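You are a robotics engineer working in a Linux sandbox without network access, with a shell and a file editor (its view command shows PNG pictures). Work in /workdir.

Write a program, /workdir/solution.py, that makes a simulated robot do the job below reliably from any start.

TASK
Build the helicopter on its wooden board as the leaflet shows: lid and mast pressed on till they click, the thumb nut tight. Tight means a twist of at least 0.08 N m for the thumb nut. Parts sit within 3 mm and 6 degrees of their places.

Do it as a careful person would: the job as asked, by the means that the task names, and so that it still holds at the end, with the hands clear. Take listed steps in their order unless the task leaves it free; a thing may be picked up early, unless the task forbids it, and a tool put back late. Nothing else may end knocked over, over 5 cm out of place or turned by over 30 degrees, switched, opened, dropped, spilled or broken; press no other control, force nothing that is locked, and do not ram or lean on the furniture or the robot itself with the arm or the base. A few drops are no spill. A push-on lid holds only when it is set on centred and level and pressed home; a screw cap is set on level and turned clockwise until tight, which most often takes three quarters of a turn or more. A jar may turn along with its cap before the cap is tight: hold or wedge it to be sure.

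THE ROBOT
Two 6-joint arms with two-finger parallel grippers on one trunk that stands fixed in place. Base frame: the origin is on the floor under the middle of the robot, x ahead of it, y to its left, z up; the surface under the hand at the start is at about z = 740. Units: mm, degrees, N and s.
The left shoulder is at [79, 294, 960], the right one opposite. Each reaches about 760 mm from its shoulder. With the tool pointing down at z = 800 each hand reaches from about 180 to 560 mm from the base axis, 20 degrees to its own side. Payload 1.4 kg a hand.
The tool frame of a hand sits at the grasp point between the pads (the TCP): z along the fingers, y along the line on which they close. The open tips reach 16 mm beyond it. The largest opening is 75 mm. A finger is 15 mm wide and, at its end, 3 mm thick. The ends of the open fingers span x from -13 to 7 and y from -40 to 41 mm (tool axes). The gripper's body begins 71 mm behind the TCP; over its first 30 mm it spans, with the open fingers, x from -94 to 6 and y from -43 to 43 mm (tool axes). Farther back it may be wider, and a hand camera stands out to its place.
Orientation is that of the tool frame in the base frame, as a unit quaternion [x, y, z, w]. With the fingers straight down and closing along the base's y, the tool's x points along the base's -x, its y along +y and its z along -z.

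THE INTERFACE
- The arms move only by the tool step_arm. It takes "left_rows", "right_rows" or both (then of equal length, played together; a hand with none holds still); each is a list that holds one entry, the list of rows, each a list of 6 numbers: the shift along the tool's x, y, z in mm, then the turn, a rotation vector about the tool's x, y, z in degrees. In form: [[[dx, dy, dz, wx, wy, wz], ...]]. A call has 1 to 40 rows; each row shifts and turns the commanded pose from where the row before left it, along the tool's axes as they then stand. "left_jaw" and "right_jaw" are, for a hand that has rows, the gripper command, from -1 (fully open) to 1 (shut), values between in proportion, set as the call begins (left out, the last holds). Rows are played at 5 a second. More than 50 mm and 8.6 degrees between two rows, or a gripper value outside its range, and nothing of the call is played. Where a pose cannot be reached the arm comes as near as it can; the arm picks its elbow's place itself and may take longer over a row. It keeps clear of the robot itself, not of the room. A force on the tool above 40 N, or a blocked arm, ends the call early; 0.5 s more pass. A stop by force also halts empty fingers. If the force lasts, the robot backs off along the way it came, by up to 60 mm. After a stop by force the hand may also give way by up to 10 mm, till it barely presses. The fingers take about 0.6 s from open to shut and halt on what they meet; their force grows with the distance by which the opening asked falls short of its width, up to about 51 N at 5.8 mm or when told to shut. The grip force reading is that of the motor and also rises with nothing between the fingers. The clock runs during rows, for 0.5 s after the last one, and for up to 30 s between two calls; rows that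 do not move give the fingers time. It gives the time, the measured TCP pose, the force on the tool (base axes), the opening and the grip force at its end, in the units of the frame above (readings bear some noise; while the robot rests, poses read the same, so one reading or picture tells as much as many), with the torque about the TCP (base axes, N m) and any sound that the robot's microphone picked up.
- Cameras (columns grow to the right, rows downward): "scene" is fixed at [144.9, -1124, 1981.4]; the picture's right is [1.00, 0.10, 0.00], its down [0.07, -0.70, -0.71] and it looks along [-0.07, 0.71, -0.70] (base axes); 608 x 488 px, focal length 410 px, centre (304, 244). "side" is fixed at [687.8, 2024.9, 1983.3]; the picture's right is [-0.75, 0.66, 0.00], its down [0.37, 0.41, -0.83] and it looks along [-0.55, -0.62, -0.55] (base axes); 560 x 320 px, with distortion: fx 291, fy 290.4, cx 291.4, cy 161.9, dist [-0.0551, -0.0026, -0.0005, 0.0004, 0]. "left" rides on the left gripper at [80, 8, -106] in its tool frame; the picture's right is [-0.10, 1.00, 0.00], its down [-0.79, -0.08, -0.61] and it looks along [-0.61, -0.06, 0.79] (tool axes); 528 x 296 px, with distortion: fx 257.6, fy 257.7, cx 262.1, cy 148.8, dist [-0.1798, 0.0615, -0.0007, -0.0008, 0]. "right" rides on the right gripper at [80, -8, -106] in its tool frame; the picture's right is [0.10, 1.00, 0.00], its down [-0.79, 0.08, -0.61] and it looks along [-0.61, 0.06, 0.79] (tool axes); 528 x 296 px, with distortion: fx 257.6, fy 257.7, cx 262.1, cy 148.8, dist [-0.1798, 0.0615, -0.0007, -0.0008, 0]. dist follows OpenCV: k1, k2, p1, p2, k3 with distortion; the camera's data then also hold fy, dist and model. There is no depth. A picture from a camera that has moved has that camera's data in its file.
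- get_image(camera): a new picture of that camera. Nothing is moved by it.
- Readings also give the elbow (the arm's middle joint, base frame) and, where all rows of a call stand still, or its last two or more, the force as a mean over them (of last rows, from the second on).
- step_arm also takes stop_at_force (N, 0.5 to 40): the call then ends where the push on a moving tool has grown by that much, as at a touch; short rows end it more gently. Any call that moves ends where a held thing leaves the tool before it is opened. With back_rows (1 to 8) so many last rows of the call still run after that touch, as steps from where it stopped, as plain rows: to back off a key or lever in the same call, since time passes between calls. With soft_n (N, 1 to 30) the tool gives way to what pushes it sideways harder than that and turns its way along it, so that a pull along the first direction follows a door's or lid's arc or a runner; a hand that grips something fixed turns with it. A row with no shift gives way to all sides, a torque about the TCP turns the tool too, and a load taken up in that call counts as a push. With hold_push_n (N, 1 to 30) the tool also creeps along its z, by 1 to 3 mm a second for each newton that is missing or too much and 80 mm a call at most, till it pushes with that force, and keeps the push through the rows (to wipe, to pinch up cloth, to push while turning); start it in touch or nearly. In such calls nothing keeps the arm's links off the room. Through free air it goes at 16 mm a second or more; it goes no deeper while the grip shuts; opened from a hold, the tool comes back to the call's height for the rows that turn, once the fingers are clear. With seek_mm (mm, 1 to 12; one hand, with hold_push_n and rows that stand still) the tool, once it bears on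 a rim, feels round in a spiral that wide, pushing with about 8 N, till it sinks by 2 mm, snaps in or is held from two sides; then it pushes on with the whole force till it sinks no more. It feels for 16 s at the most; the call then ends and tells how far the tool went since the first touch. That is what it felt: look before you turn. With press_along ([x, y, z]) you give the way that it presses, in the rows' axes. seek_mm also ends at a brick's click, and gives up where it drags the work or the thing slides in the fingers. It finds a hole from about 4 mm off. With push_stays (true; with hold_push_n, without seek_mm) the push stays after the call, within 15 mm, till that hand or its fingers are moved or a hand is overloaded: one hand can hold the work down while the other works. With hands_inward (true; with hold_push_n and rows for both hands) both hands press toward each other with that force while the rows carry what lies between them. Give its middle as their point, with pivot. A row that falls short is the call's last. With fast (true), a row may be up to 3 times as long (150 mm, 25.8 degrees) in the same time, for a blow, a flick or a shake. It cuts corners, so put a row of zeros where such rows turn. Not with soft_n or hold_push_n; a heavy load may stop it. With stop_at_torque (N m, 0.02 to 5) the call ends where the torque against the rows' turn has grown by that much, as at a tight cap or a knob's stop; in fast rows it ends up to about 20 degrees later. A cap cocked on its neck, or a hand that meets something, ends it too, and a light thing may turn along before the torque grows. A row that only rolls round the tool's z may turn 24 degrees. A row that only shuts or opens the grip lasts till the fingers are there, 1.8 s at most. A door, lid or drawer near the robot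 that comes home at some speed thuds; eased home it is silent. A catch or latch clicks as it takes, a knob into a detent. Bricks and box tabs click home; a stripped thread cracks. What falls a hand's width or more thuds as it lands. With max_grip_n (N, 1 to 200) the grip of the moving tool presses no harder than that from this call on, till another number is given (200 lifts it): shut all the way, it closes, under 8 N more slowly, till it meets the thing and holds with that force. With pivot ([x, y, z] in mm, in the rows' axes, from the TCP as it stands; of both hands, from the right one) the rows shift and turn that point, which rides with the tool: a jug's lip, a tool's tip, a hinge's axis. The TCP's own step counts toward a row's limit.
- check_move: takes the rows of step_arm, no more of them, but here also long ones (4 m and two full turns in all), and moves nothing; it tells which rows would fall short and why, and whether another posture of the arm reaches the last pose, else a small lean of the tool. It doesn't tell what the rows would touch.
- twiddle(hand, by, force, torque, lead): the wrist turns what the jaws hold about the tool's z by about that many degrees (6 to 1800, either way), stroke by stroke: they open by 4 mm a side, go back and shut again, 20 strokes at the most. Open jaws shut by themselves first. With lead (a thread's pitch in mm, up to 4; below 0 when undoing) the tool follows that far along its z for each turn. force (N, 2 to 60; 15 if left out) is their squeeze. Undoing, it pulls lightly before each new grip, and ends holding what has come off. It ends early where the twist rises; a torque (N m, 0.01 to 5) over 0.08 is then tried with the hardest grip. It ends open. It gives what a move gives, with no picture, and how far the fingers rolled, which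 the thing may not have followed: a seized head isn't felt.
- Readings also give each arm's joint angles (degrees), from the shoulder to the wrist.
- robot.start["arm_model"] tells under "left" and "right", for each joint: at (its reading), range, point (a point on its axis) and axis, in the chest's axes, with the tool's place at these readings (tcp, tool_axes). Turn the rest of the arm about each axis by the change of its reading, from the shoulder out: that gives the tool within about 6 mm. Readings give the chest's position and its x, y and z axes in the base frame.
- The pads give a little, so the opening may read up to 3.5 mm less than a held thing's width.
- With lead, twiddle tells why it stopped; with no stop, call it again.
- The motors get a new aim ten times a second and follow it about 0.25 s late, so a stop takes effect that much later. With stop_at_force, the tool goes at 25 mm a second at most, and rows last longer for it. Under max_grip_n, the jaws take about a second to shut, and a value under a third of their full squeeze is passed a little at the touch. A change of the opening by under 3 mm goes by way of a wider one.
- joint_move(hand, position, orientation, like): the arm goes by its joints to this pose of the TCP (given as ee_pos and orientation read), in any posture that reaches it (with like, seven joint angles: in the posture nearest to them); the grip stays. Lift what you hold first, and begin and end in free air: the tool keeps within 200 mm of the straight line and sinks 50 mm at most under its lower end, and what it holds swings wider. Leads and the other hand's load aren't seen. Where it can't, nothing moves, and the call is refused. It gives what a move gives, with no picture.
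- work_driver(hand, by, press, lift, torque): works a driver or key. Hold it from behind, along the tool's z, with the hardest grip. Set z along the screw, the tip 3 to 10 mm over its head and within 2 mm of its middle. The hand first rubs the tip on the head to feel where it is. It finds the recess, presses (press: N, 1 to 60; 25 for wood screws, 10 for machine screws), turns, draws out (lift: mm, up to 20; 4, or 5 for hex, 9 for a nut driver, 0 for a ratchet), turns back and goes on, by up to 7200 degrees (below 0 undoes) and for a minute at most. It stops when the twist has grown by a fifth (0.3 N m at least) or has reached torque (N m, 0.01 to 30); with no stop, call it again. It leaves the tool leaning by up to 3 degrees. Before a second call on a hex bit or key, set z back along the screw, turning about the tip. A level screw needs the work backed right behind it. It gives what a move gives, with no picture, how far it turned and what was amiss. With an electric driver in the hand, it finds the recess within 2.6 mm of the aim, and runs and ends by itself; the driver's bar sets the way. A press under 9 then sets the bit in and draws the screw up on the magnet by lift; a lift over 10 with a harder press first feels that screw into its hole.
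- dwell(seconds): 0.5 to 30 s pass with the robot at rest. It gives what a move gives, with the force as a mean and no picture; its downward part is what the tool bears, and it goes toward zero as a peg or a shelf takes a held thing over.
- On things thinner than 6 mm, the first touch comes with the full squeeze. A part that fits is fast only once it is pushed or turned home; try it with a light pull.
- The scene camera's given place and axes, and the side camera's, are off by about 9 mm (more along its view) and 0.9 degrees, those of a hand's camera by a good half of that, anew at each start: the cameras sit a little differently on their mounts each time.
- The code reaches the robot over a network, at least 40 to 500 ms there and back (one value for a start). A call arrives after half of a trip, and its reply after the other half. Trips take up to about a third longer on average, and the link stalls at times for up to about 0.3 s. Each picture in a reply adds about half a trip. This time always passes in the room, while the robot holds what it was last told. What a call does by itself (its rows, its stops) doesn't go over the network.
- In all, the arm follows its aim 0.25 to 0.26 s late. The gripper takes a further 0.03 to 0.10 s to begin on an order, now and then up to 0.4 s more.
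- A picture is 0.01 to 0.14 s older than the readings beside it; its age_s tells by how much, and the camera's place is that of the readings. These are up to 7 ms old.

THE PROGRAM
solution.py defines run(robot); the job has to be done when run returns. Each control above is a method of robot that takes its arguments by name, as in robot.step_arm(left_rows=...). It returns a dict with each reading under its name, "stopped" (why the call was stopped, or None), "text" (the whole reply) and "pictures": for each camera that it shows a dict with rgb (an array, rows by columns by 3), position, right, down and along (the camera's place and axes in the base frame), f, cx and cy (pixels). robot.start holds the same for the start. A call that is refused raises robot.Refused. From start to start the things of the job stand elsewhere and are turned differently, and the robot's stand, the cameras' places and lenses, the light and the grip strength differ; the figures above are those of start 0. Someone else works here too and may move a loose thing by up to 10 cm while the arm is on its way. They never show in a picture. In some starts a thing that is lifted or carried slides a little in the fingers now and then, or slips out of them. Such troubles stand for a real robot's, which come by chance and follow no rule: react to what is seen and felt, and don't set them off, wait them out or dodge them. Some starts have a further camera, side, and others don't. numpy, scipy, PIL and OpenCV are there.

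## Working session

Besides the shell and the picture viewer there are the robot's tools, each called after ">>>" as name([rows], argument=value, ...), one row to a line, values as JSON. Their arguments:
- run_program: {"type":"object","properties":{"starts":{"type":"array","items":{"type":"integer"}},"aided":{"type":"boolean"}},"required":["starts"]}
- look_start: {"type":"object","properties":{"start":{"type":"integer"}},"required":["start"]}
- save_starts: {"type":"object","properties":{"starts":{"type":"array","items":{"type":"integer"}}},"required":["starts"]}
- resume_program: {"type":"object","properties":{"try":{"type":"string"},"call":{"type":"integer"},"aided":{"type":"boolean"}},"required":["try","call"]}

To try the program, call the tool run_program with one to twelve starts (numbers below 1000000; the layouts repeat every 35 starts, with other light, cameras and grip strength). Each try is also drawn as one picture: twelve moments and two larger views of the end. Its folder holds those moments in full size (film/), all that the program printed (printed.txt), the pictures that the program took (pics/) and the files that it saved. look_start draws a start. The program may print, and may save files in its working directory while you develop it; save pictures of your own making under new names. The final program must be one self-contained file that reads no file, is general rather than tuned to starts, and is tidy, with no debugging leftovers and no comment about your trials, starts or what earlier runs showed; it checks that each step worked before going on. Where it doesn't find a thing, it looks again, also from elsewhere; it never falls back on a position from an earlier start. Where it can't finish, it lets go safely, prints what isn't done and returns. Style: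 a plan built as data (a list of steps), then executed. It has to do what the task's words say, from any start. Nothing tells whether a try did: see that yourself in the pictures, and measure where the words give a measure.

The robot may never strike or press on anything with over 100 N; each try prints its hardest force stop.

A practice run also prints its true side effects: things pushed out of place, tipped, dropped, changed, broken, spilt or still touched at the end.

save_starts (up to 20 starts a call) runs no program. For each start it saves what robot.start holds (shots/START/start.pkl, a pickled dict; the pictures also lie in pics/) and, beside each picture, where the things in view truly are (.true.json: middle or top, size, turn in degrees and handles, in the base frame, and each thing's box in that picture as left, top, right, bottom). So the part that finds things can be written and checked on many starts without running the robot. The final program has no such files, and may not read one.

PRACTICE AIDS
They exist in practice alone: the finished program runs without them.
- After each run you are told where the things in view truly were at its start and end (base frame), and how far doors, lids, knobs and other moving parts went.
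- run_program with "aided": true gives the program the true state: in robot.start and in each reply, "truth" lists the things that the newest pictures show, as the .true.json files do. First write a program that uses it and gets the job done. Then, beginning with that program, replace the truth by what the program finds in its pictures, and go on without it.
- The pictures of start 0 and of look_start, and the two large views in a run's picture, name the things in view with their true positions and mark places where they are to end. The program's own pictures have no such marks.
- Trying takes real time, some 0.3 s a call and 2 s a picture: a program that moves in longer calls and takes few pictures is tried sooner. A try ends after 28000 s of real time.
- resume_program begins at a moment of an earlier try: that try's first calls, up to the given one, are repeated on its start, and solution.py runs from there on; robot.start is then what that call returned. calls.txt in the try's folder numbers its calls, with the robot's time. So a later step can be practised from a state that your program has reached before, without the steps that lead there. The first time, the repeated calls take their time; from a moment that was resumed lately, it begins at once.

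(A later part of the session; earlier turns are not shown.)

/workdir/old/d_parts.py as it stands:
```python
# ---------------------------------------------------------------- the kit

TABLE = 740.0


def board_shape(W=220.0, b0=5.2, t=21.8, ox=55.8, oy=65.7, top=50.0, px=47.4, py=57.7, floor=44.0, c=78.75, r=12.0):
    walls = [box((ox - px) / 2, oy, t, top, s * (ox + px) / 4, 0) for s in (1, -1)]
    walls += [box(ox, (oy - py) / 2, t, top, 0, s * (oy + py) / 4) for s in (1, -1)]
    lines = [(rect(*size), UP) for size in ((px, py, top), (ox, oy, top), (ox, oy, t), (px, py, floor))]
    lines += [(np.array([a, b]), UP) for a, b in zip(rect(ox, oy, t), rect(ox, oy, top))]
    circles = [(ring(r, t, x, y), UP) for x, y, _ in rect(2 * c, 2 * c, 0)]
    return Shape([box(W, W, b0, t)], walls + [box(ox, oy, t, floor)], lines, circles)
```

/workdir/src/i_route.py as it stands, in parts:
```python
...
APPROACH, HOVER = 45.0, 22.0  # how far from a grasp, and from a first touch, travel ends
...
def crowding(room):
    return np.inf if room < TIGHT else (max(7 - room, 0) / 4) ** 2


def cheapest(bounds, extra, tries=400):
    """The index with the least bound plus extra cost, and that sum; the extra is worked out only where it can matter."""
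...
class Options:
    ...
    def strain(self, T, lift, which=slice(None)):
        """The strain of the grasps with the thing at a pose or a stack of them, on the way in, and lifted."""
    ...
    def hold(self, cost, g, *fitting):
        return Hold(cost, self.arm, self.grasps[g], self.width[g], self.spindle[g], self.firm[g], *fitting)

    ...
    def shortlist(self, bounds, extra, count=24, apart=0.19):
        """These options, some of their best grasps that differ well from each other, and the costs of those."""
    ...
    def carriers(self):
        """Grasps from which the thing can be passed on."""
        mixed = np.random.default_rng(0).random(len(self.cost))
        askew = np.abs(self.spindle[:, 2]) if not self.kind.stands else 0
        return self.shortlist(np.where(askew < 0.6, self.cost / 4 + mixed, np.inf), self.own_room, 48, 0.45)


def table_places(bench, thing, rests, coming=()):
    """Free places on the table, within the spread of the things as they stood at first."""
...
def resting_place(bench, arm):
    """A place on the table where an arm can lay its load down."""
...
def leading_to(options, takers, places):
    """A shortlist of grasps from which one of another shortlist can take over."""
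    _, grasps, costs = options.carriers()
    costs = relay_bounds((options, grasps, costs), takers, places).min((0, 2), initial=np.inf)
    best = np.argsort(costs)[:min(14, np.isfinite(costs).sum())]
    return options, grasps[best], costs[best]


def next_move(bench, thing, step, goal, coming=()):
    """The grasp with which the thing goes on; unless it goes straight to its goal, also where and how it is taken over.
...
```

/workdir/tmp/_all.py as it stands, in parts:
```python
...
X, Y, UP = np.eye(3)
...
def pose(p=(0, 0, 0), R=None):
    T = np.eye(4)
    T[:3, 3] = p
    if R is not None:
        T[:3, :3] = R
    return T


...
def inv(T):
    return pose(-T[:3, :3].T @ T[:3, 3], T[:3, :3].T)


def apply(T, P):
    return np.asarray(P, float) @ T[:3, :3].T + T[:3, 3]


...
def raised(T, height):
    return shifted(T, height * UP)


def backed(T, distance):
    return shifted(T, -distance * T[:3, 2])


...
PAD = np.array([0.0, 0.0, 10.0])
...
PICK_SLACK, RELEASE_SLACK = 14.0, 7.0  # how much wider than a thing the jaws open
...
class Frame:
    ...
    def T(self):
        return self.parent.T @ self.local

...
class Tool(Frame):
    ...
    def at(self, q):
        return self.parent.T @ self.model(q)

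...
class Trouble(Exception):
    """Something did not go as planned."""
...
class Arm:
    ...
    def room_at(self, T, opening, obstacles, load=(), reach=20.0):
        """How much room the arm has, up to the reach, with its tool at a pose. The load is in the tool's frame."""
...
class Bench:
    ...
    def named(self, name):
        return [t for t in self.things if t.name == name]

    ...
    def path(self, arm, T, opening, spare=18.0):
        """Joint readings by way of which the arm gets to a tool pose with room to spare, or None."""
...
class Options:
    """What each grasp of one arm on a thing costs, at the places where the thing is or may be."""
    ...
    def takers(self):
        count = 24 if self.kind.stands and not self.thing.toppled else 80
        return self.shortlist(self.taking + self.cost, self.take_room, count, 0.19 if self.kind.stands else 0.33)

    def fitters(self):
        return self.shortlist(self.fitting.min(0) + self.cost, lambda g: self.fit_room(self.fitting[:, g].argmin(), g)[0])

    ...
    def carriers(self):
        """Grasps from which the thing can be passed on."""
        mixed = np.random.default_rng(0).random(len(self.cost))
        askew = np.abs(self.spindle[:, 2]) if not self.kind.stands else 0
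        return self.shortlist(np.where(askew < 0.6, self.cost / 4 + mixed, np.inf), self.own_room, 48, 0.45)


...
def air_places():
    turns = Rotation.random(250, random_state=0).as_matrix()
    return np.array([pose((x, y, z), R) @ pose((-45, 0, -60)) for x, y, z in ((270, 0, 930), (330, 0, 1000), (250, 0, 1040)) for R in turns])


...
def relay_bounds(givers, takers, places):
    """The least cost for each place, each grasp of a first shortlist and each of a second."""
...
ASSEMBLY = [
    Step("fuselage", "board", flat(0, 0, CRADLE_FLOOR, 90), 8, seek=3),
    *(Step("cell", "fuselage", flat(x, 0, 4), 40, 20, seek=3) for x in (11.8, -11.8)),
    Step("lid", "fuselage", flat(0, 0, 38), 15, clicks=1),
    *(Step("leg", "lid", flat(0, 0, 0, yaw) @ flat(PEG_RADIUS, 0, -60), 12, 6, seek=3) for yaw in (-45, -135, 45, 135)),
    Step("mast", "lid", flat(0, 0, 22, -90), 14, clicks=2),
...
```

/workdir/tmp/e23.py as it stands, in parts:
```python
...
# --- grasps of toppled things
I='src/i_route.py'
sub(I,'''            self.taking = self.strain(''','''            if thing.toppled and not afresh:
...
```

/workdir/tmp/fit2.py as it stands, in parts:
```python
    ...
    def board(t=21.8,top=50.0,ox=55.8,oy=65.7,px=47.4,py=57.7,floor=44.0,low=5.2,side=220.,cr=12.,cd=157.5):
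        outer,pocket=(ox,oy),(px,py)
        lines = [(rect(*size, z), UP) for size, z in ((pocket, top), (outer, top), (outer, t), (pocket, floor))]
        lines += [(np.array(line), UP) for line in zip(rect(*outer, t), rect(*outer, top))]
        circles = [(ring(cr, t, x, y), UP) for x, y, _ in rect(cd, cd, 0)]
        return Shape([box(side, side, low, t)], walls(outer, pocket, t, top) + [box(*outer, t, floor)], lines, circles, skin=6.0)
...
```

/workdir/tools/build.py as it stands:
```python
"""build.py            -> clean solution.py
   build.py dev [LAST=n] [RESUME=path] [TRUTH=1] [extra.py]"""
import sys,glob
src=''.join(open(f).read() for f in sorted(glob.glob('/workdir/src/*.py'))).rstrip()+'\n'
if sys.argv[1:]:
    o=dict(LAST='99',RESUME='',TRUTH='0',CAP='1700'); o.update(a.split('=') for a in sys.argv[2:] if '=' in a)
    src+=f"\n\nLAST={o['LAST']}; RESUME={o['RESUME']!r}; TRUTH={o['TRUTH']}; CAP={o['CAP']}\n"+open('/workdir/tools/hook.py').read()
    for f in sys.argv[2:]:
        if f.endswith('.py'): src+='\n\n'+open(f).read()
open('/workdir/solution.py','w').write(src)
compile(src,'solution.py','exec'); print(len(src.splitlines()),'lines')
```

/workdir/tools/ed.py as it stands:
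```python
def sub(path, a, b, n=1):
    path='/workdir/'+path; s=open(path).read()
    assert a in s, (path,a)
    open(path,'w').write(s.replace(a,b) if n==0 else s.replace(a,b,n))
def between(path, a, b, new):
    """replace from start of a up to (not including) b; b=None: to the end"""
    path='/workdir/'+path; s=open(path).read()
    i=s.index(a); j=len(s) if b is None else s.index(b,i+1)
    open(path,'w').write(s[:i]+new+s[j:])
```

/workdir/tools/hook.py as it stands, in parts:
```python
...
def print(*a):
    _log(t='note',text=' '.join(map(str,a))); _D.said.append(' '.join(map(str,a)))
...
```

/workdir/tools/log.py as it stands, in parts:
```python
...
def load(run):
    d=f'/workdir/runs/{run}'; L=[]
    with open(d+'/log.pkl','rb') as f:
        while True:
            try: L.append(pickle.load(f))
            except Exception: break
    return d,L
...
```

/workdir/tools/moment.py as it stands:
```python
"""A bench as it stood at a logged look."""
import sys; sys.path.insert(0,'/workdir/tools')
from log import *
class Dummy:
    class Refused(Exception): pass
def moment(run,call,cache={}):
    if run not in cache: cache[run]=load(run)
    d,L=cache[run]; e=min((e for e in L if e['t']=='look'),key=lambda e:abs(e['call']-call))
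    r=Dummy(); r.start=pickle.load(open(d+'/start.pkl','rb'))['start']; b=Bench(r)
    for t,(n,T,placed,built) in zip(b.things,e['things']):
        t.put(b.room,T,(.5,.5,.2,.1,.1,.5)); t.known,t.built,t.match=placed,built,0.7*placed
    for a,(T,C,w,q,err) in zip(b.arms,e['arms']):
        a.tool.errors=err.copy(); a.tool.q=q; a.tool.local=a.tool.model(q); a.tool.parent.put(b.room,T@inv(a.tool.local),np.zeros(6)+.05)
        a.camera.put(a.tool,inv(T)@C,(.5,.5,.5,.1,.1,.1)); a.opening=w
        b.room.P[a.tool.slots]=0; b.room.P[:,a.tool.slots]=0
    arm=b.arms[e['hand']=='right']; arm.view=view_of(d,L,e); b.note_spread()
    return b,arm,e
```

```bash
cd /workdir; cat tools/fake.py; cat tools/dry.sh; cat tmp/t95.py; cat tmp/t92.out | tail -3
```

```text
"""Kinematic dry run of the planner on the saved layouts."""
import sys; sys.path.insert(0,'/workdir/tools')
import dev
from dev import *
LAY=pickle.load(open('/workdir/tmp/lay.pkl','rb'))
class Fake:
    class Refused(Exception): pass
    def __init__(s,st):
        s.start=st; s.T={h:reading(st,h) for h in('left','right')}; s.w={h:75. for h in s.T}; s.calls=0; s.rows=0; s.pics=0; s.hold={}
    def step_arm(s,**k):
        s.calls+=1; r={'stopped':None,'heard':'snap'}
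        for h in s.T:
            for row in k.get(h+'_rows',[[]])[0]:
                assert norm(row[:3])<=50 and norm(row[3:])<=8.6,row
                s.T[h]=s.T[h]@step_of(np.array(row)); s.rows+=1
            if h+'_jaw' in k: s.w[h]=max((1-k[h+'_jaw'])*37.5,s.hold.get(h,0) if k[h+'_jaw']>0.99 else 0)
            r.update({h+'_ee_pos':s.T[h][:3,3],h+'_orientation':Rotation.from_matrix(s.T[h][:3,:3]).as_quat(),h+'_gripper_width':s.w[h],h+'_ft_force':[0,0,0]})
        return r
def look(self,arm,*w):
    arm.robot.pics+=1
    for t in w: t.match=1
    return [True]*len(w)
def find(b,t): t.match=1
dev.find=find
dev.Bench.look=look
dev.Arm.picture=lambda a:None
dev.notice_slide=lambda *a:None
dev.Bench.study=look
_take=dev.take
def take(bench,hold,thing):
    hold.arm.robot.hold[hold.arm.hand]=hold.width; _take(bench,hold,thing)
dev.take=take
_df=dev.drag_for
def df(b,t):
    t0=time.time(); arm,hold,sh=_df(b,t); o=50; T=t.T@hold; arm.robot.hold[arm.hand]=19
    print(f"<{arm.hand} lean {180-tilt_of(T):.0f} ydip {T[2,1]:.2f} yaw {yaw_of(hold@inv(pose(R=DOWN))):.0f} pull {sh[-1][:2].round()} pad {apply(hold,PAD).round()} margin {arm.chain.margin(arm.tool.roughly_for(T)):.0f} room {arm.room_at(T,o,b.fixtures(t)):.0f} {time.time()-t0:.0f}s>",end=' ',flush=True); return arm,hold,sh
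dev.drag_for=df
LASTT=[None]
_nm=dev.next_move
def nm(bench,thing,step,goal,coming=()):
    LASTT[0]=thing; t=time.time(); hold,place,after=_nm(bench,thing,step,goal,coming)
    if hold is None: print('DRAG',thing.name,thing.T[:2,3].round(),end=' ',flush=True); return hold,place,after
    if coming and place is None: return hold,place,after
    held=bench.holding(thing) is hold.arm
    tilt=180-tilt_of(thing.T@hold.grasp) if not bench.holding(thing) else 180-tilt_of(goal@hold.grasp)
    if not held or place is not None:
        print(f"{hold.arm.hand[0].upper()}{hold.cost:.1f}t{tilt:.0f}"+(f"d{hold.drop}" if hold.drop else '')+(f"@{apply(hold.grasp,PAD)[2]:.0f}" if thing.name=='leg' or 'rotor' in thing.name else '')+('>relay' if place is not None else '')+(f"[{time.time()-t:.0f}s]" if time.time()-t>5 else ''),end=' ',flush=True)
    return hold,place,after
dev.next_move=nm
_path=dev.Bench.path
def why(b,arm,T,opening):
    q=arm.tool.readings_for(T); load=[(arm.load.shape,T@arm.load.local)] if arm.load else []
    mine=dict(zip(['jaws','hous','upper','fore','wrist','load'],gripper(T,opening)+arm.links(q)+load))
    obs=dict(zip([t.name+str(i) for i,t in enumerate(b.resting())],b.fixtures())); obs.update(zip(['ojaws','ohous','oupper','ofore','owrist','oload'],b.other(arm).bodies())); obs['trunk']=(TRUNK,np.eye(4))
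    return [f'{i}-{j} {c:.0f}' for i,x in mine.items() for j,y in obs.items() if (j!='trunk' or i not in('upper','fore')) and (c:=clearance([x],[y]))<10],f'margin {arm.chain.margin(q):.0f}'
def path(b,arm,T,opening,spare=18.):
    p=_path(b,arm,T,opening,spare)
    if p is None and spare<18: print('\n   nopath',arm.hand,arm.tool.T[:3,3].round(),why(b,arm,arm.tool.T,opening),'->',T[:3,3].round(),why(b,arm,T,opening))
    return p
dev.Bench.path=path
def setup(s):
    r=Fake(start(s)); b=Bench(r)
    for n,T in LAY[s]:
        if n=='leg': continue
        t=next(t for t in b.things if t.name==n and not t.known); t.lies_at(T,1,1); t.match=1
    y=b.board.T[1,3]+30; P=np.vstack([apply(t.T,t.shape.corners) for t in b.resting()])
    b.leaflet.lies_at(flat(P[np.abs(P[:,1]-y)<230,0].max()+25,y,TABLE),0,0)
    LF={4:(754,88,0),12:(746,-240,4),24:(682,-80,-2)}
    if s in LF: b.leaflet.lies_at(flat(*LF[s][:2],TABLE,LF[s][2]),0,0)
    b.note_spread()
    for a in b.arms: b.park(a)
    return r,b
if __name__=='__main__':
  for s in map(int,sys.argv[1:]):
    t0=time.time(); r,b=setup(s); print(f'\n#{s} board',b.board.T[:2,3],end=' ')
    for action,step in PLAN[1:-1]:
        print('|',step.part[:4] if action is attach else '',end=' ')
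        try:
            for k in range(8):
                if action(b,step): break
            else: raise Trouble('loop')
        except Trouble as e:
            print('FAIL',e,end=' ')
            if action is not attach: continue
            spare=[t for t in b.things if t.name==step.part and not t.built]; t=next((t for t in spare if b.holding(t)),LASTT[0])
            for a in b.arms:
                a.load=None; q=a.tool.readings_for(a.home); a.command=r.T[a.hand]=a.chain.forward(q); a.tool.read(q)
            t.put(next(x for x in b.things if x.name==step.base),step.at,np.zeros(6)+.1); t.built=t.known=True
    try:
        b.park(b.arms[0]); b.park(b.arms[1]); sc=Screwing(b,PLAN[-1][1]); b.travel(sc.arm,backed(sc.tool_at(sc.headings[0],sc.lean),APPROACH),40); print(f'| screw {sc.arm.hand[0]} lean {sc.lean} span {np.ptp(sc.headings)}',end=' ')
    except Trouble as e: print('| screw FAIL',e,end=' ')
    print(f'calls {r.calls} rows {r.rows} pics {r.pics} cpu {time.time()-t0:.0f}')
cd /workdir; export OMP_NUM_THREADS=1 OPENBLAS_NUM_THREADS=1
exec nice python tools/fake.py "$@" > tmp/dry_a.txt 2>&1; echo > tmp/dry_b.txt
import sys; sys.path.insert(0,'/workdir/tmp')
from t90 import *
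b,arm,e=moment('023_start106',77); t=[x for x in b.named('cell') if not x.known][0]
test('023_start106','cell',(75,77,79,81),(380,177),b.named('cell').index(t))
b,arm,e=moment('023_start106',62)
t=[x for x in b.named('leg') if x.T[2,2]<.5][0]
st=ASSEMBLY[4]; goal=b.board.T@ASSEMBLY[0].at@ASSEMBLY[3].at@st.at
L,R=[Options(b,a,t,st,goal) for a in b.arms]; places=air_places()
def d(o,g): return [(int(apply(o.grasps[k],PAD)[2]),*o.grasps[k][:3,2].round(1).tolist()) for k in g]
print('takers',d(R,R.takers()[1])); lead=leading_to(L,R.fitters(),places); print('lead',d(L,lead[1]),lead[2])
B=relay_bounds(R.takers(),lead,places); print(B.min(0).round(0))
114 spacer 1s single ['-', '-'] []
114 nut 3s single ['-', '-'] []
114 panel 1s single ['-', '-'] []
```

```bash
cd /workdir; export OMP_NUM_THREADS=1 OPENBLAS_NUM_THREADS=1; cat src/d_parts.py | sed -n 1,211p; cat tmp/t93.py
```

```text
# ---------------------------------------------------------------- the gripper

# Slices of a finger: tool z, x of its far edge, y of its inner and of its outer face. Its near face is at x = 5.5.
FINGER = [(16.4, -5.2, 0.0, 2.5), (2.5, -20.8, 0.5, 5.1), (-9.8, -30.8, 1.05, 7.4), (-27.5, -45.0, 1.7, 14.9),
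          (-39.5, -55.0, 2.1, 20.0), (-51.5, -80.0, 2.4, 24.7), (-58.0, -86.0, 3.1, 24.7)]
PAD = np.array([0.0, 0.0, 10.0])
WIDEST = 75.0
PICK_SLACK, RELEASE_SLACK = 14.0, 7.0  # how much wider than a thing the jaws open
HOUSING = Shape([], [box(110, 96, -90, -64, -44), drum(36, -170, -90, -44, n=10), box(50, 50, -135, -85, -80),
                     apply(pose((86, 0, -114), turn((0, -38, 0))), box(28, 52, -14, 14)), rod(9, (-14, 0, -131), (80, 0, -116), n=6)], skin=9.0)


@functools.lru_cache(None)
def jaws(opening):
    solids, lines = [box(92, opening + 50, -72, -58, -40.5)], []
    for side in (1, -1):
        slices = [np.array([(x, side * (y + opening / 2), z) for x, y in ((5.5, inner), (5.5, outer), (far, outer), (far, inner))])
                  for z, far, inner, outer in FINGER]
        solids += [np.vstack(slices[:3]), np.vstack(slices[2:5]), np.vstack(slices[4:])]
        for a, b in zip(slices[:5], slices[1:]):
            lines += [(np.array([a[1], b[1]]), X), (np.array([a[3], b[3]]), -side * Y)]
        lines += [(slices[0][:2], X), (slices[0][[0, 3]], -side * Y)]
    return Shape([], solids, lines[:], spacing=0.8, skin=4.0)


def gripper(T, opening):
    return [(jaws(round(opening)), T), (HOUSING, T)]


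# ---------------------------------------------------------------- the kit

BOARD_TOP, CRADLE_FLOOR = 20.0, 42.0
PEG_RADIUS = 22.7


def board_shape():
    t, top, outer, pocket = BOARD_TOP, 49.4, (56.7, 66.6), (46.0, 56.3)
    lines = [(rect(*size, z), UP) for size, z in ((pocket, top), (outer, top), (outer, t), (pocket, CRADLE_FLOOR))]
    lines += [(np.array(line), UP) for line in zip(rect(*outer, t), rect(*outer, top))]
    circles = [(ring(12, t, x, y), UP) for x, y, _ in rect(158.5, 158.5, 0)]
    return Shape([box(220, 220, 4, t)], walls(outer, pocket, t, top) + [box(*outer, t, CRADLE_FLOOR)], lines, circles, skin=6.0)


def walls(outer, inner, z0, z1):
    (a, b), (c, d) = outer, inner
    return ([box((a - c) / 2, b, z0, z1, s * (a + c) / 4) for s in (1, -1)]
            + [box(a, (b - d) / 2, z0, z1, 0, s * (b + d) / 4) for s in (1, -1)])


def fuselage_shape(shoulder=38.0, top=43.5, a=50.0, b=40.0, c=44.8, d=34.5, t=2.4, divider=43.0):
    lines = [(rect(a, b, top), UP), (rect(c, d, top), UP), (rect(a, b, shoulder), UP)]
    lines += [(np.array([(x, -d / 2, divider), (x, d / 2, divider)]), UP) for x in (t / 2, -t / 2)]
    return Shape([box(56, 46, 0, shoulder)], walls((a, b), (c, d), shoulder, top) + [box(t, d, shoulder, divider)], lines)


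def lid_shape(top=21.7, side=6.7, radius=PEG_RADIUS, peg=34.5, middle_side=7.9, middle=33.4):
    pegs = [apply(flat(0, 0, 0, 45 + 90 * k), box(side, side, top, peg, radius)) for k in range(4)]
    return Shape([box(56, 46, 0.6, top), box(middle_side, middle_side, top, middle)] + pegs)


def leg_shape(side=14.0, hole=7.2, neck_w=8.0, neck_x=13.0, z0=87.2, z1=95.7, r=2.7, knee_x=24.8, knee_z=91.3,
              ankle_x=88.5, ankle_z=5.0, foot_x=89.0, foot_r=7.8, foot_z=3.5):
    knee = (knee_x, 0, knee_z)
    return Shape([box(side, side, 82, 98), box(neck_x - side / 2, neck_w, z0, z1, (neck_x + side / 2) / 2),
                  drum(foot_r, 0, foot_z, foot_x, n=16), rod(r, (neck_x, 0, knee_z), knee), rod(r, knee, (ankle_x, 0, ankle_z))],
                 [], [(rect(hole, hole, 98), UP), (rect(hole, hole, 82), -UP)])


def holder_shape(base=13.3):
    return Shape([box(30, 160, base, 82, -3.4), box(68.5, 160, 0, base, -4.2)],
                 [box(6.5, 6.5, 82, 94, 0, y) for y in HOLDER_PEGS], skin=5.0)


def mast_shapes(side=20.2, z0=16.0, z1=18.3, boss=13.5, z2=31.7, r=3.95, top=123.7):
    """The mast, and its foot alone."""
    socket, disc = box(side, side, 0, z0), drum(29, z0, z1, n=32)
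    return Shape([socket, disc, drum(boss, z1, z2), drum(r, z2, top, n=12)]), Shape([socket], [disc], spacing=0.7)


def ring_shape(r, height, hole):
    return Shape([drum(r, 0.3, height - 0.4)], [], [(ring(hole, height - 0.4), UP), (ring(hole, 0.3), -UP)])


def panel_shape(t=3.2, r=12.0, hole=4.35, cells=83.2):
    return Shape([box(90, 90, 0, t), drum(r, t, 16)], [], [(ring(hole, 16), UP), (rect(cells, cells, t), UP)])


def rotor_shape(pitch, r=12.2, hole=4.1, z=8.0, w0=3.0, x1=23.0, w1=4.5, x2=41.0, w2=16.5, x3=75.0, w3=14.5, w4=5.5):
    chords = [np.array([(x, w, z + pitch * w), (x, -w, z - pitch * w)]) for x, w in ((r, w0), (x1, w1), (x2, w2), (x3, w3), (150, w4))]
    blades, lines = [], [(ring(hole, 16), UP), (ring(hole, 0), -UP)]
    for half in (chords, [c * (-1, -1, 1) for c in chords]):
        for a, b in zip(half, half[1:]):
            blades.append(np.vstack([a, b, a - 0.2 * UP, b - 0.2 * UP]))
            lines += [(np.array(line), side * UP) for line in zip(a, b) for side in (1, -1)]
        lines += [(chord, side * UP) for chord in half[3:] for side in (1, -1)]
    return Shape([drum(r, 0, 16)], blades, lines)


def sites(point, width, headings, cost=0.0, axis=UP):
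    """Places for the pads: their middle, the line on which they close, the width there, a cost, and the axis if it is round there."""
    across = unit(np.cross(Y, axis))
    return [(np.array(point, float), turn(h * axis) @ across, width, cost, axis * (len(headings) > 1)) for h in headings]


def dots(xs, ys, z):
    return np.array([(x, y, z) for x in xs for y in ys], float)


class Kind:
    """A sort of part: its shape, its colours, the turn after which it looks the same (0: round), and its grasps.
    The points of its first colour lie in a ring. Grasps for carrying are not firm enough for fitting."""

    def __init__(self, shape, marks, period, grips=(), carrying=(), lying=(), socket=0.0, lookalikes=(), showing=0.5, shows_turn=True,
                 toppled=False):
        self.shape, self.marks, self.period, self.socket = shape, marks, period, socket
        self.stands, self.rests = not lying, [pose(-(shape.corners @ R[2]).min() * UP, R) for R in lying or [np.eye(3)]]
        self.lookalikes, self.showing, self.shows_turn = lookalikes, showing, shows_turn and period > 0
        a, b = shape.face_a[:, 2], shape.face_b[:, 2]
        top = np.flatnonzero(shape.sharp & (np.maximum(a, b) > 0.4) | toppled & (a > 0.01) & (b < 0.01) | toppled & (b > 0.01) & (a < 0.01))
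        top = top[~shape.hides(1e4 * UP, shape.P[top], -0.15) | (len(marks) == 0)]
        self.probes = np.random.default_rng(0).permutation(top)[:48]  # edge points that show from above
        rows = []
        for number, (point, closing, width, cost, axis) in enumerate([*grips, *carrying]):
            first = unit(np.cross(closing, np.cross(closing, UP + 1e-3 * X)))
            for side, angle in itertools.product((1, -1), np.arange(0, 360, 4)):
                z = turn(angle * closing) @ first
                R = np.c_[np.cross(side * closing, z), side * closing, z]
                rows.append((pose(point - R @ PAD, R), width, cost, axis @ R, number < len(grips)))
        if rows:
            self.grasps, self.width, self.cost, self.spindle, self.firm = map(np.array, zip(*rows))

    @functools.lru_cache(None)
    def grasp_room(self, g):
        """No cost if nothing but the pads touches the part in a grasp, else an endless one."""
        body, grasp, width = [(self.shape, np.eye(4))], self.grasps[g], self.width[g]
        clear = (clearance(gripper(grasp, width + 4), body, 2) > 1
                 and all(clearance(gripper(backed(grasp, d), width + PICK_SLACK), body, 4) > 3 for d in (0, 12, 28)))
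        return 0.0 if clear else np.inf

    def twins(self, T):
        """The poses in which the part looks as it does at T."""
        return [T @ flat(0, 0, 0, yaw) for yaw in range(0, 360, self.period or 15)]


def rod_sites():
    knee, down = np.array([24.8, 0, 91.3]), unit((63.7, 0, -86.3))
    around = range(0, 180, 15)
    return sum((sites(knee + s * down, 5.4, around, 1.5 + s / 40, down) for s in (12, 30, 55, 80)), [])


AROUND = range(0, 180, 12)
HOLDER_PEGS = (-57.75, -19.25, 19.25, 57.75)
MAST, MAST_FOOT = mast_shapes()
SHEET_UP = unit((130, 0, 267))
ROTOR_SITES = sites((0, 0, 10.5), 24, range(54, 127, 12)) + sites((0, 0, 19), 24, range(-48, 49, 12), 2.0)
KINDS = {
    "board": Kind(board_shape(), [("wood", ring(70, 20, n=8)), ("wood", rect(190, 190, 20))], 180,
                  lookalikes=[flat(0, 0, 0, 90)], showing=0.7),
    "holder": Kind(holder_shape(), [("wood", ring(12, 35, n=8)), ("wood", dots((-12, 4), (-70, -38, 0, 38, 70), 45))], 360),
    "leaflet": Kind(Shape([], [np.vstack([rect(190, 440, 0, 85), rect(30, 440, 280, 135)])], skin=20.0), [], 360),
    "fuselage": Kind(fuselage_shape(), [("dim", ring(11, 42, n=8)), ("pale", ring(46, 0, n=8))], 180,
                     sites((0, 0, 22), 46, [90]) + sites((0, 0, 22), 56, [0], 0.4)),
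    "cell": Kind(Shape([box(19, 32, 0, 50)]), [("green", ring(5, 48, n=4)), ("green", box(13, 26, 4, 47))], 180,
                 sites((0, 0, 41), 32, [90]) + sites((0, 0, 41), 19, [0]), sites((0, 10, 45), 19, [0], 3) + sites((0, -10, 45), 19, [0], 3)),
    "lid": Kind(lid_shape(), [("light", ring(14, 22, n=8)), ("pale", ring(46, 0, n=8))], 180,
                sites((0, 0, 12), 46, [90]) + sites((0, 0, 12), 56, [0], 0.4)),
    "leg": Kind(leg_shape(), [], 360, sites((0, 0, 92.5), 14, [90]), rod_sites(),
                lying=[turn((roll, 0, 0)) @ turn((0, -45, 0)) for roll in range(-90, 91, 45)], socket=82.0),
    "mast": Kind(MAST, [("dark", ring(22, 18, n=8)), ("pale", ring(45, 0, n=8))], 90, sites((0, 0, 78), 8, AROUND),
                 sites((0, 0, 44), 8, AROUND, 2) + sites((0, 0, 30.5), 27, AROUND, 2), shows_turn=False),
    **{f"{colour} rotor": Kind(rotor_shape(pitch), [(colour, ring(8, 15, n=6)), (colour, dots((-135, -90, 90, 135), [0], 8)),
                                                    ("dark", dots((-55, 55), [0], 8))], 180, ROTOR_SITES)
       for colour, pitch in (("red", 0.2), ("blue", -0.2))},
    "spacer": Kind(ring_shape(10, 16, 4.2), [("yellow", ring(7, 15, n=6))], 0, sites((0, 0, 10.5), 20, AROUND)),
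    "panel": Kind(panel_shape(), [("orange", ring(30, 3, n=8)), ("dark", ring(6, 15, n=4))], 90, sites((0, 0, 15), 24, AROUND)),
    "nut": Kind(ring_shape(13.7, 14, 4.3), [("light", ring(9, 14, n=6)), ("dim", dots([0], [0], 13)), ("pale", ring(24, 0, n=8))], 0,
                sites((0, 0, 10.5), 28, AROUND), sites((0, 0, 14), 28, AROUND, 1.5)),
}


@functools.lru_cache(None)
def rack(pegs):
    """The holder as it looks with legs on its pegs at these y."""
    holder, leg = KINDS["holder"], KINDS["leg"]
    solids = [s.points for s in holder.shape.solids[:2]] + [s.points + y * Y for y in pegs for s in leg.shape.solids]
    ends = [("dark", np.vstack([dots([0], pegs, 90), dots([89], pegs, 2)]))] if pegs else []
    return Kind(Shape(solids, skin=20.0), holder.marks + ends, 360)


# How a part may topple: its colour, the turns that lay it down, and whether both its ends are alike.
Fall = collections.namedtuple("Fall", "colour turns reversible", defaults=(False,))
SIDES, OVER = [(90, 0, 0), (0, 90, 0)], [(180, 0, 0)]
FALLS = {"fuselage": Fall("pale", SIDES + OVER), "lid": Fall("pale", SIDES + OVER), "cell": Fall("green", SIDES, True),
         "leg": Fall("dark", [(90, 0, 0), (-90, 0, 0), (0, -45, 0)]), "mast": Fall("dark", [(0, 103.4, 0), (0, 40, 0)]),
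         "spacer": Fall("yellow", SIDES[:1], True), "nut": Fall("pale", SIDES[:1], True)}


@functools.lru_cache(None)
def postures(name, kind):
    """The ways in which a part may lie among other things: each as a kind of its own, and the part's pose in that kind's frame."""
    upright = copy.copy(kind)
    upright.marks = [mark for mark in kind.marks if mark[0] != "pale"]
    found, core = [(upright, np.eye(4))] * kind.stands, kind.shape.solids[0]
    for R in map(turn, FALLS[name].turns if name in FALLS else []):
        rest = pose((*-(R @ core.middle)[:2], -(kind.shape.corners @ R[2]).min()), R)
        points, middle = apply(rest, core.points), apply(rest, [core.middle])
        upper = (points[points[:, 2] >= middle[0, 2]] + points[:, 2].max() * UP) / 2
        found.append((Kind(kind.shape.moved(rest), [(FALLS[name].colour, upper.mean(0)[None]), (FALLS[name].colour, upper)], 360, toppled=True), rest))
    return found


# toppled parts at random places, dry run
import sys; sys.path.insert(0,'/workdir/tools')
from state import *
import io
seed=int(sys.argv[1]); rng=np.random.default_rng(seed); runs=[106,115,117,123,126,132,124]
dev.orient=lambda b,m:setattr(m,'oriented',True)
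res=collections.defaultdict(list)
for k in map(int,sys.argv[3:]):
  for n in range(int(sys.argv[2])):
    run=runs[rng.integers(len(runs))]; r,b=restore(f'021_start{run}',k); st=ASSEMBLY[k]
    for a in b.arms: b.park(a)
    t=next(x for x in b.named(st.part) if not x.built); P=[p for p in postures(t.name,t.kind) if p[1][2,2]<.9]; kind,rest=P[rng.integers(len(P))] if t.name!='leg' else P[rng.integers(2)]
    if os.environ.get('OVER'): kind,rest=P[-1]
    while True:
        T=flat(rng.uniform(220,500),rng.uniform(-300,300),TABLE,rng.uniform(0,360))
        if np.abs(apply(inv(b.board.T),[T[:3,3]])[0,:2]).max()<110: T=raised(T,20)
        if clearance([(kind.shape,raised(T,2))],b.fixtures(t),1)>0.5 and (T[2,3]<745 or np.abs(apply(inv(b.board.T)@T,kind.shape.corners)[:,:2]).max()<115): break
    t.known=False; R=Recovery(b,t); R.adopt(Guess(1,kind,T,rest)); t.loosen(np.zeros(6)); t.match=1; t.relays=0
    for o in b.named(st.part):
        if o is not t and not o.built: o.setbacks=5
    out=T[:2,3]-(60,np.sign(T[1,3])*300)
    print(f"\n{run} {t.name} at {T[:3,3].round()} top·out {unit(out)@t.T[:2,2]:.1f} room {clearance([(kind.shape,T)],b.fixtures(t,b.board) if T[2,3]>745 else b.fixtures(t),80):.0f}:",end=' '); t0=time.time()
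    try:
        for _ in range(8):
            if attach(b,st): ok=1; break
        else: raise Trouble('loop')
    except Trouble as e: ok=0; print('FAIL',e,end=' ')
    res[t.name].append(ok); print(f'{time.time()-t0:.0f}s',end='')
print(); print({n:f'{sum(v)}/{len(v)}' for n,v in res.items()})
```

```bash
cd /workdir; export OMP_NUM_THREADS=1 OPENBLAS_NUM_THREADS=1; python tools/build.py dev; timeout 200 python tools/fake.py 14 2>&1 | tail -5
```

```text
2612 lines

#14 board [365. -70.] |  |  |  |  |  | fuse L0.0t8 | cell R5.1t40d12 | cell L1.4t12d12 | lid R0.2t0 | leg L2.3t8d3@92 | leg L9.3t60@47>relay | leg L2.0t20d6@92 | leg L4.1t0d6@92 | mast R0.3t20 | red  R2.2t20d3@11 | spac R1.8t16d3[12s] | blue R1.5t16@10 | spac R1.8t16d3[21s] | pane R0.2t20 | nut R2.7t12 | screw r lean 18 span 112 calls 351 rows 2475 pics 204 cpu 103
```

```bash
cd /workdir; export OMP_NUM_THREADS=1 OPENBLAS_NUM_THREADS=1; cat > tmp/t96.py <<'E'
import sys; sys.path.insert(0,'/workdir/tmp')
from t90 import *
b,arm,e=moment('023_start106',62)
t=[x for x in b.named('leg') if x.T[2,2]<.5][0]
print(t.T.round(2))
st=ASSEMBLY[4]; goal=b.board.T@ASSEMBLY[0].at@ASSEMBLY[3].at@st.at
L,R=[Options(b,a,t,st,goal) for a in b.arms]; places=air_places()
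def d(o,g): return [(int(apply(o.grasps[k],PAD)[2]),*o.grasps[k][:3,2].round(1).tolist()) for k in g]
print('takers',d(R,R.takers()[1])); print('Ltakers',d(L,L.takers()[1]),'fitters',d(R,R.fitters()[1]),d(L,L.fitters()[1]))
t0=time.time()
c=L.carriers(); print('carriers',d(L,c[1]))
B1=relay_bounds(R.takers(),c,places).min((0,1)); B2=relay_bounds(c,R.fitters(),places).min((0,2))
print(B1.round(0)); print(B2.round(0)); print(time.time()-t0)
E
timeout 250 python tmp/t96.py
```

```text
[[  -0.52    0.      0.86  320.62]
 [  -0.86   -0.     -0.52 -294.46]
 [  -0.     -1.      0.    747.9 ]
 [   0.      0.      0.      1.  ]]
takers [(81, -0.3, 0.9, 0.4), (67, 0.0, 1.0, -0.0), (47, -0.2, 0.9, 0.3), (47, 0.1, 1.0, -0.1), (26, 0.2, 1.0, -0.2), (26, -0.1, 1.0, 0.1)]
Ltakers [] fitters [(92, -0.1, 0.0, -1.0), (92, -0.3, 0.0, -0.9), (92, -0.6, 0.0, -0.8), (92, -0.8, 0.0, -0.6), (92, -0.9, 0.0, -0.4)] []
carriers [(92, -0.7, 0.0, -0.7), (92, 0.9, -0.0, 0.5), (92, -0.1, 0.0, -1.0), (92, -1.0, 0.0, 0.0), (92, -0.2, 0.0, -1.0), (92, 0.8, -0.0, 0.6), (92, 1.0, -0.0, -0.1), (92, 0.2, -0.0, 1.0), (92, 1.0, -0.0, -0.1), (92, 0.5, -0.0, -0.9), (92, -0.7, 0.0, -0.7), (92, 0.3, -0.0, 1.0), (92, 0.4, -0.0, -0.9), (92, -1.0, 0.0, -0.2), (81, -0.9, -0.4, -0.1), (82, 0.3, -0.9, -0.0), (81, -0.8, -0.3, -0.5), (81, -0.7, 0.0, -0.7), (82, -0.2, 0.6, -0.8), (82, 0.3, -0.7, 0.7), (81, 0.1, 1.0, -0.1), (82, -1.0, 0.2, -0.2), (81, -0.2, 1.0, 0.2), (80, 0.7, 0.7, 0.3), (82, 0.8, -0.5, 0.4), (80, -0.8, -0.6, 0.0), (81, -1.0, 0.0, -0.0), (81, -0.2, -1.0, -0.1), (82, -0.8, 0.3, -0.6), (82, -0.6, 0.8, -0.0), (82, -0.5, 0.8, -0.1), (81, 0.1, 0.8, 0.7), (66, 0.3, 0.9, 0.4), (67, 0.5, -0.5, 0.7), (66, 0.4, 0.2, 0.9), (67, -0.1, -1.0, 0.1), (67, 0.0, 0.9, -0.5), (80, -0.1, -0.6, -0.8), (66, 0.4, 0.2, 0.9), (66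, 1.0, 0.2, 0.2), (81, -0.3, -0.9, 0.4), (81, -0.3, 0.9, 0.4), (66, -0.3, -0.4, -0.9), (47, -0.3, 0.4, -0.8), (82, -0.1, -0.8, 0.5), (47, -0.0, -1.0, 0.0), (46, -0.8, -0.5, -0.4), (47, -0.5, 0.9, -0.2)]
[10.  8. inf inf  8.  8.  8.  8.  8.  9.  9. inf  9. inf inf inf 12. inf inf inf inf inf inf inf  9. inf inf inf inf inf inf inf inf 11. inf inf inf 10. inf inf inf inf 12. inf inf inf inf inf]
[inf inf inf inf inf inf inf inf inf inf inf inf inf inf inf inf inf inf inf  8. inf inf  7. inf inf inf inf  7. inf inf  7. inf inf inf  7. inf inf inf  7.  8. inf inf inf inf inf  6. inf  6.]
0.5237622261047363
```

```bash
cd /workdir; export OMP_NUM_THREADS=1 OPENBLAS_NUM_THREADS=1; cat tools/ed.py; python - <<'E'
import sys; sys.path.insert(0,'tools')
from ed import *
sub('src/i_route.py','''        askew = np.abs(self.spindle[:, 2]) if not self.kind.stands else 0
        return self.shortlist(np.where(askew < 0.6, self.cost / 4 + mixed, np.inf), self.own_room, 48, 0.45)
''','''        if self.kind.stands:
            return self.shortlist(self.cost / 4 + mixed, self.own_room, 48, 0.45)
        return self.shortlist(np.where(np.abs(self.spindle[:, 2]) < 0.6, mixed, np.inf), self.own_room, 130, 0.45)
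''')
sub('src/i_route.py','min(14, np.isfinite(costs).sum())','min(30, np.isfinite(costs).sum())')
E
python tools/build.py dev; cat >> tmp/t96.py <<'E'
t0=time.time(); m=next_move(b,t,st,goal); print(m[0].arm.hand,m[0].cost,apply(m[0].grasp,PAD).round(),m[2].arm.hand,apply(m[2].grasp,PAD).round(),time.time()-t0)
E
timeout 250 python tmp/t96.py | tail -8 | cut -c1-400
```

```text
def sub(path, a, b, n=1):
    path='/workdir/'+path; s=open(path).read()
    assert a in s, (path,a)
    open(path,'w').write(s.replace(a,b) if n==0 else s.replace(a,b,n))
def between(path, a, b, new):
    """replace from start of a up to (not including) b; b=None: to the end"""
    path='/workdir/'+path; s=open(path).read()
    i=s.index(a); j=len(s) if b is None else s.index(b,i+1)
    open(path,'w').write(s[:i]+new+s[j:])
2613 lines
Ltakers [] fitters [(92, -0.1, 0.0, -1.0), (92, -0.3, 0.0, -0.9), (92, -0.6, 0.0, -0.8), (92, -0.8, 0.0, -0.6), (92, -0.9, 0.0, -0.4)] []
carriers [(47, -0.3, 0.4, -0.8), (81, -0.9, -0.4, -0.1), (82, 0.3, -0.9, -0.0), (67, 0.4, -0.2, 0.9), (47, -0.0, -1.0, 0.0), (81, -0.8, -0.3, -0.5), (47, 0.8, -0.3, 0.6), (92, -0.7, 0.0, -0.7), (81, -0.7, 0.0, -0.7), (46, -0.8, -0.5, -0.4), (66, 0.3, 0.9, 0.4), (46, -0.3, -0.2, -0.9), (82, -0.2, 0.6, -0.8), (26, -0.9, 0.0, -0.5), (26, 1.0, 0.2, 0.2), (47, -0.0, 0.9, -0.4), (26, 0.6, 0.8, -0.1), (6
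[inf inf inf inf inf 11. inf 10. inf inf inf inf inf inf inf inf inf inf inf  8. inf  7. inf inf inf inf inf inf inf  8.  7. inf inf inf inf inf inf inf inf  9. inf inf inf inf  8. inf  7. inf  7.
 inf  8. inf inf inf  8. inf inf inf  9.  9. inf  8. inf 10.  8. inf inf  9. inf inf inf inf  9. inf inf inf  9. inf inf inf inf inf inf  9. inf inf inf inf inf]
[inf inf inf  9.  5. inf  6. inf inf inf inf inf inf  5.  5. inf  4.  6. inf inf inf  4.  5.  5. inf inf inf inf  5. inf inf  4.  4.  5.  5.  4.  6. inf inf inf inf inf inf inf inf  7. inf inf  8.
  5. inf inf  4.  7. inf  6. inf inf inf  7. inf inf inf  6. inf  6.  5. inf inf  6.  5.  5. inf inf  5.  7. inf inf inf inf inf inf inf inf inf  7.  6. inf inf]
1.1747822761535645
right 13.074473387099635 [32. -2. 82.] left [73. -1. 28.] 0.7419033050537109
```

```bash
cd /workdir; export OMP_NUM_THREADS=1 OPENBLAS_NUM_THREADS=1; python - <<'E'
import sys; sys.path.insert(0,'tools')
from ed import *
between('src/i_route.py','def resting_place','def air_places','''def resting_place(bench, arm):
    """A place where an arm can lay its load down: on the table, or as little above it as the fingers allow."""
    places, fixtures = table_places(bench, arm.load, [*arm.load.kind.rests, arm.load.fallen]), bench.fixtures()
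    for height in (0, 10, 25):
        tools, opening = pose(height * UP) @ places @ inv(arm.load.local), arm.hold.width + PICK_SLACK
        _, index = cheapest(arm.strain(tools) + arm.strain(tools @ pose(-APPROACH * UP)) + tools[:, 2, 2],
                            lambda k: crowding(min(arm.room_at(backed(tools[k], d), opening, fixtures) for d in (0, APPROACH))), 2000)
        if index:
            return raised(places[index], height)
    raise Trouble(f"there is no place to lay the {arm.load.name} down")


''')
E
python tools/build.py dev; python tools/names.py; (timeout 250 python tmp/t93.py 5 4 5 2>&1 | cut -c1-260 | tail -8); grep -v "\[\]$" tmp/t92.out | tail; wc -l tmp/t92.out
```

```text
2614 lines
long lines 1

126 leg at [ 233. -271.  740.] top·out 0.2 room 8: R9.7t6@67>relay 4s
115 leg at [471. 207. 740.] top·out -0.4 room 5: L10.4t14@47>relay 2s
126 leg at [ 409. -264.  740.] top·out -0.2 room 2: R10.3t6@47>relay 4s
124 leg at [220.   2. 740.] top·out -0.6 room 19: FAIL no grasp of the leg is within reach 7s
{'leg': '3/4'}
32 tmp/t92.out
```

```bash
cd /workdir; cat tools/hook.py | head -80; pkill -f t92.py; grep -v "\[\]$" tmp/t92.out | tail -3; wc -l tmp/t92.out; ls -d runs/* 2>/dev/null | tail -3; ls | head -30; rm -rf old/src_024; cp -r src old/src_024; nohup sh -c 'for i in 1 2 3 4 5 6; do sleep 120; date; ps aux --sort=-%cpu | head -5 | cut -c1-200; done' > tmp/ps.txt 2>&1 &
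```

```text
# ================= development hook =================
import pickle, os, time
_NAMES={'fuselage':'fuselage','flight cell':'cell','landing leg':'leg','red rotor':'red rotor','blue rotor':'blue rotor','mast spacer':'spacer','solar panel':'panel','fuselage lid':'lid','rotor mast':'mast','thumb nut':'nut','leg holder':'holder','build board':'board'}
class _D: said=[]; done=[]; calls=0; pics=0; truth=[]; f=None; bench=None; clock=0; start=None
def tilt_of(T): return np.degrees(np.arccos(np.clip(T[2, 2], -1, 1)))
def _log(**k):
    pickle.dump(dict(k,call=_D.calls,clock=_D.clock),_D.f); _D.f.flush()
class _Robot:
    def __init__(s,r,start): s.r=r; s.start=start; s.Refused=r.Refused
    def __getattr__(s,n):
        def call(**k):
            if _D.calls-_D.calls0>CAP: raise SystemExit('cap')
            out=getattr(s.r,n)(**k); _D.calls+=1
            if 'truth' in out: _D.truth=out['truth']
            _D.clock=out.get('clock',_D.clock)
            if n=='get_image': _D.pics+=1; _log(t='image',n=_D.pics,hand=k['camera'],truth=out.get('truth'),p={a:b for a,b in out['pictures'][k['camera']].items() if a!='rgb'})
            else: _log(t='call',name=n,k=k,r={a:b for a,b in out.items() if a not in('pictures','truth')},aims={a.hand:a.command for a in _D.bench.arms} if _D.bench else None)
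            return out
        return call
def _snap(b): return dict(things=[(t.name,t.T,t in b.placed(),t.built) for t in b.things],arms=[(a.tool.T,a.camera.T,a.opening,a.q,a.tool.errors.copy()) for a in b.arms])
_Fit=Fit
class Fit(_Fit):
    def __init__(s,view,shape,expected,doubt,*a,**k):
        _Fit.__init__(s,view,shape,expected,doubt,*a,**k); s.exp=expected; s.sigma=np.sqrt(np.abs(np.diag(doubt))); _D.fit=s
_fit=Bench.fit
def _fit2(b,arm,thing,*a,**k):
    out=_fit(b,arm,thing,*a,**k); f=_D.fit
    if f.seen: _log(t='fit',hand=arm.hand,i=b.things.index(thing),name=thing.name,ok=out,match=f.match,seen=f.seen,surprise=getattr(f,'surprise',0),step=gap(f.exp,f.T),sigma=f.sigma,rel=inv(arm.view.T)@f.T,n=arm.shot)
    return out
Bench.fit=_fit2
_picture=Arm.picture
def _picture2(a):
    v=_picture(a); a.shot=_D.pics; return v
Arm.picture=_picture2
_study=Bench.study
def _study2(b,arm,*w):
    out=_study(b,arm,*w); _log(t='look',hand=arm.hand,n=arm.shot,wanted=[b.things.index(t) for t in w],out=out,**_snap(b)); return out
Bench.study=_study2
def _true(t):
    n=_NAMES.get(t['name']); T=flat(*t['centre'][:2],TABLE,t['yaw'])
    return n,T@{'leg':flat(-43.5,0,0),'board':flat(0,0,0,90),'holder':flat(0,-3.7,0,-90)}.get(n,np.eye(4))
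def _save(b,k):
    fr=b.room.frames
    pickle.dump(dict(P=b.room.P,frames=[(fr.index(f.parent) if f.parent is not b.room else -1,f.local,{n:getattr(f,n) for n in('errors','q','known','built','match','oriented','relays','guided','fittings','setbacks','fallen') if hasattr(f,n)}) for f in fr],
        arms=[((a.command,a.lead),a.opening,b.things.index(a.load) if a.load else None,a.hold and tuple(a.hold._replace(arm=None))) for a in b.arms],foot=b.spread,sounds=dict(b.sounds),calls=_D.calls,step=k,clock=_D.clock,
        start={n:v for n,v in _D.start.items() if n!='truth'},extra={n:v for n,v in vars(b).items() if n.startswith('memo')}),open(f'state{k}.pkl','wb'))
def _restore(b,s):
    fr=b.room.frames; b.room.P=s['P']; b.spread=s['foot']; b.sounds.update(s.get('sounds',{'snap':2})); vars(b).update(s['extra'])
    for f,(p,local,d) in zip(fr,s['frames']): f.parent=fr[p] if p>=0 else b.room; f.local=local; vars(f).update(d)
    for a,(aim,o,l,w) in zip(b.arms,s['arms']): (a.command,a.lead),a.opening,a.load,a.hold=aim,o,None if l is None else b.things[l],None if l is None else Hold(*w)._replace(arm=a)
_next_move=next_move
def next_move(b,thing,*a):
    t=time.process_time(); hold,place,after=_next_move(b,thing,*a)
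    if hold is None: _log(t='note',text=f"drag {thing.name} from {thing.T[:2,3].round()}"); return hold,place,after
    _log(t='note',text=f"plan {thing.name} {hold.arm.hand} cost {hold.cost:.1f} drop {hold.drop} tilt {180-tilt_of(thing.T@hold.grasp):.0f} pad {apply(hold.grasp,PAD).round()} relay {None if place is None else place[:3,3].round()} cpu {time.process_time()-t:.0f}")
    return hold,place,after
_print=print
def print(*a):
    _log(t='note',text=' '.join(map(str,a))); _D.said.append(' '.join(map(str,a)))
_miss=Fitting.miss
def _miss2(s):
    m=_miss(s)
    if getattr(s,'_last',None)!=(_D.calls): _log(t='miss',m=m); s._last=_D.calls
    return m
Fitting.miss=_miss2
_slook=Screwing.look
def _slook2(s):
    h=_slook(s); _log(t='nut',h=h,lean=s.lean,span=np.ptp(s.headings),hand=s.arm.hand); return h
Screwing.look=_slook2
_carry_out=carry_out; _survey=survey; _run=run
def carry_out(b,action,step):
    k=([i for i,x in enumerate(ASSEMBLY) if x is step]+[15])[0]
    if action is _survey: return _carry_out(b,survey,step)
    if action is lay_out: return bool(RESUME) or _carry_out(b,action,step)
    if k<_D.first: return True
    _save(b,k)
    if k>=LAST: return False
    ok=_carry_out(b,action,step); print(k,step.part,'ok' if ok else 'FAILED',f't={_D.clock:.0f} pics={_D.pics} cpu={time.process_time():.0f}'); _D.done.append(k if ok else -k)
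    return ok
def survey(b,step):
32 tmp/t92.out
runs/023_start117
runs/023_start123
runs/023_start126
old
pics
runs
shots
solution.py
src
start0
tmp
tools
```

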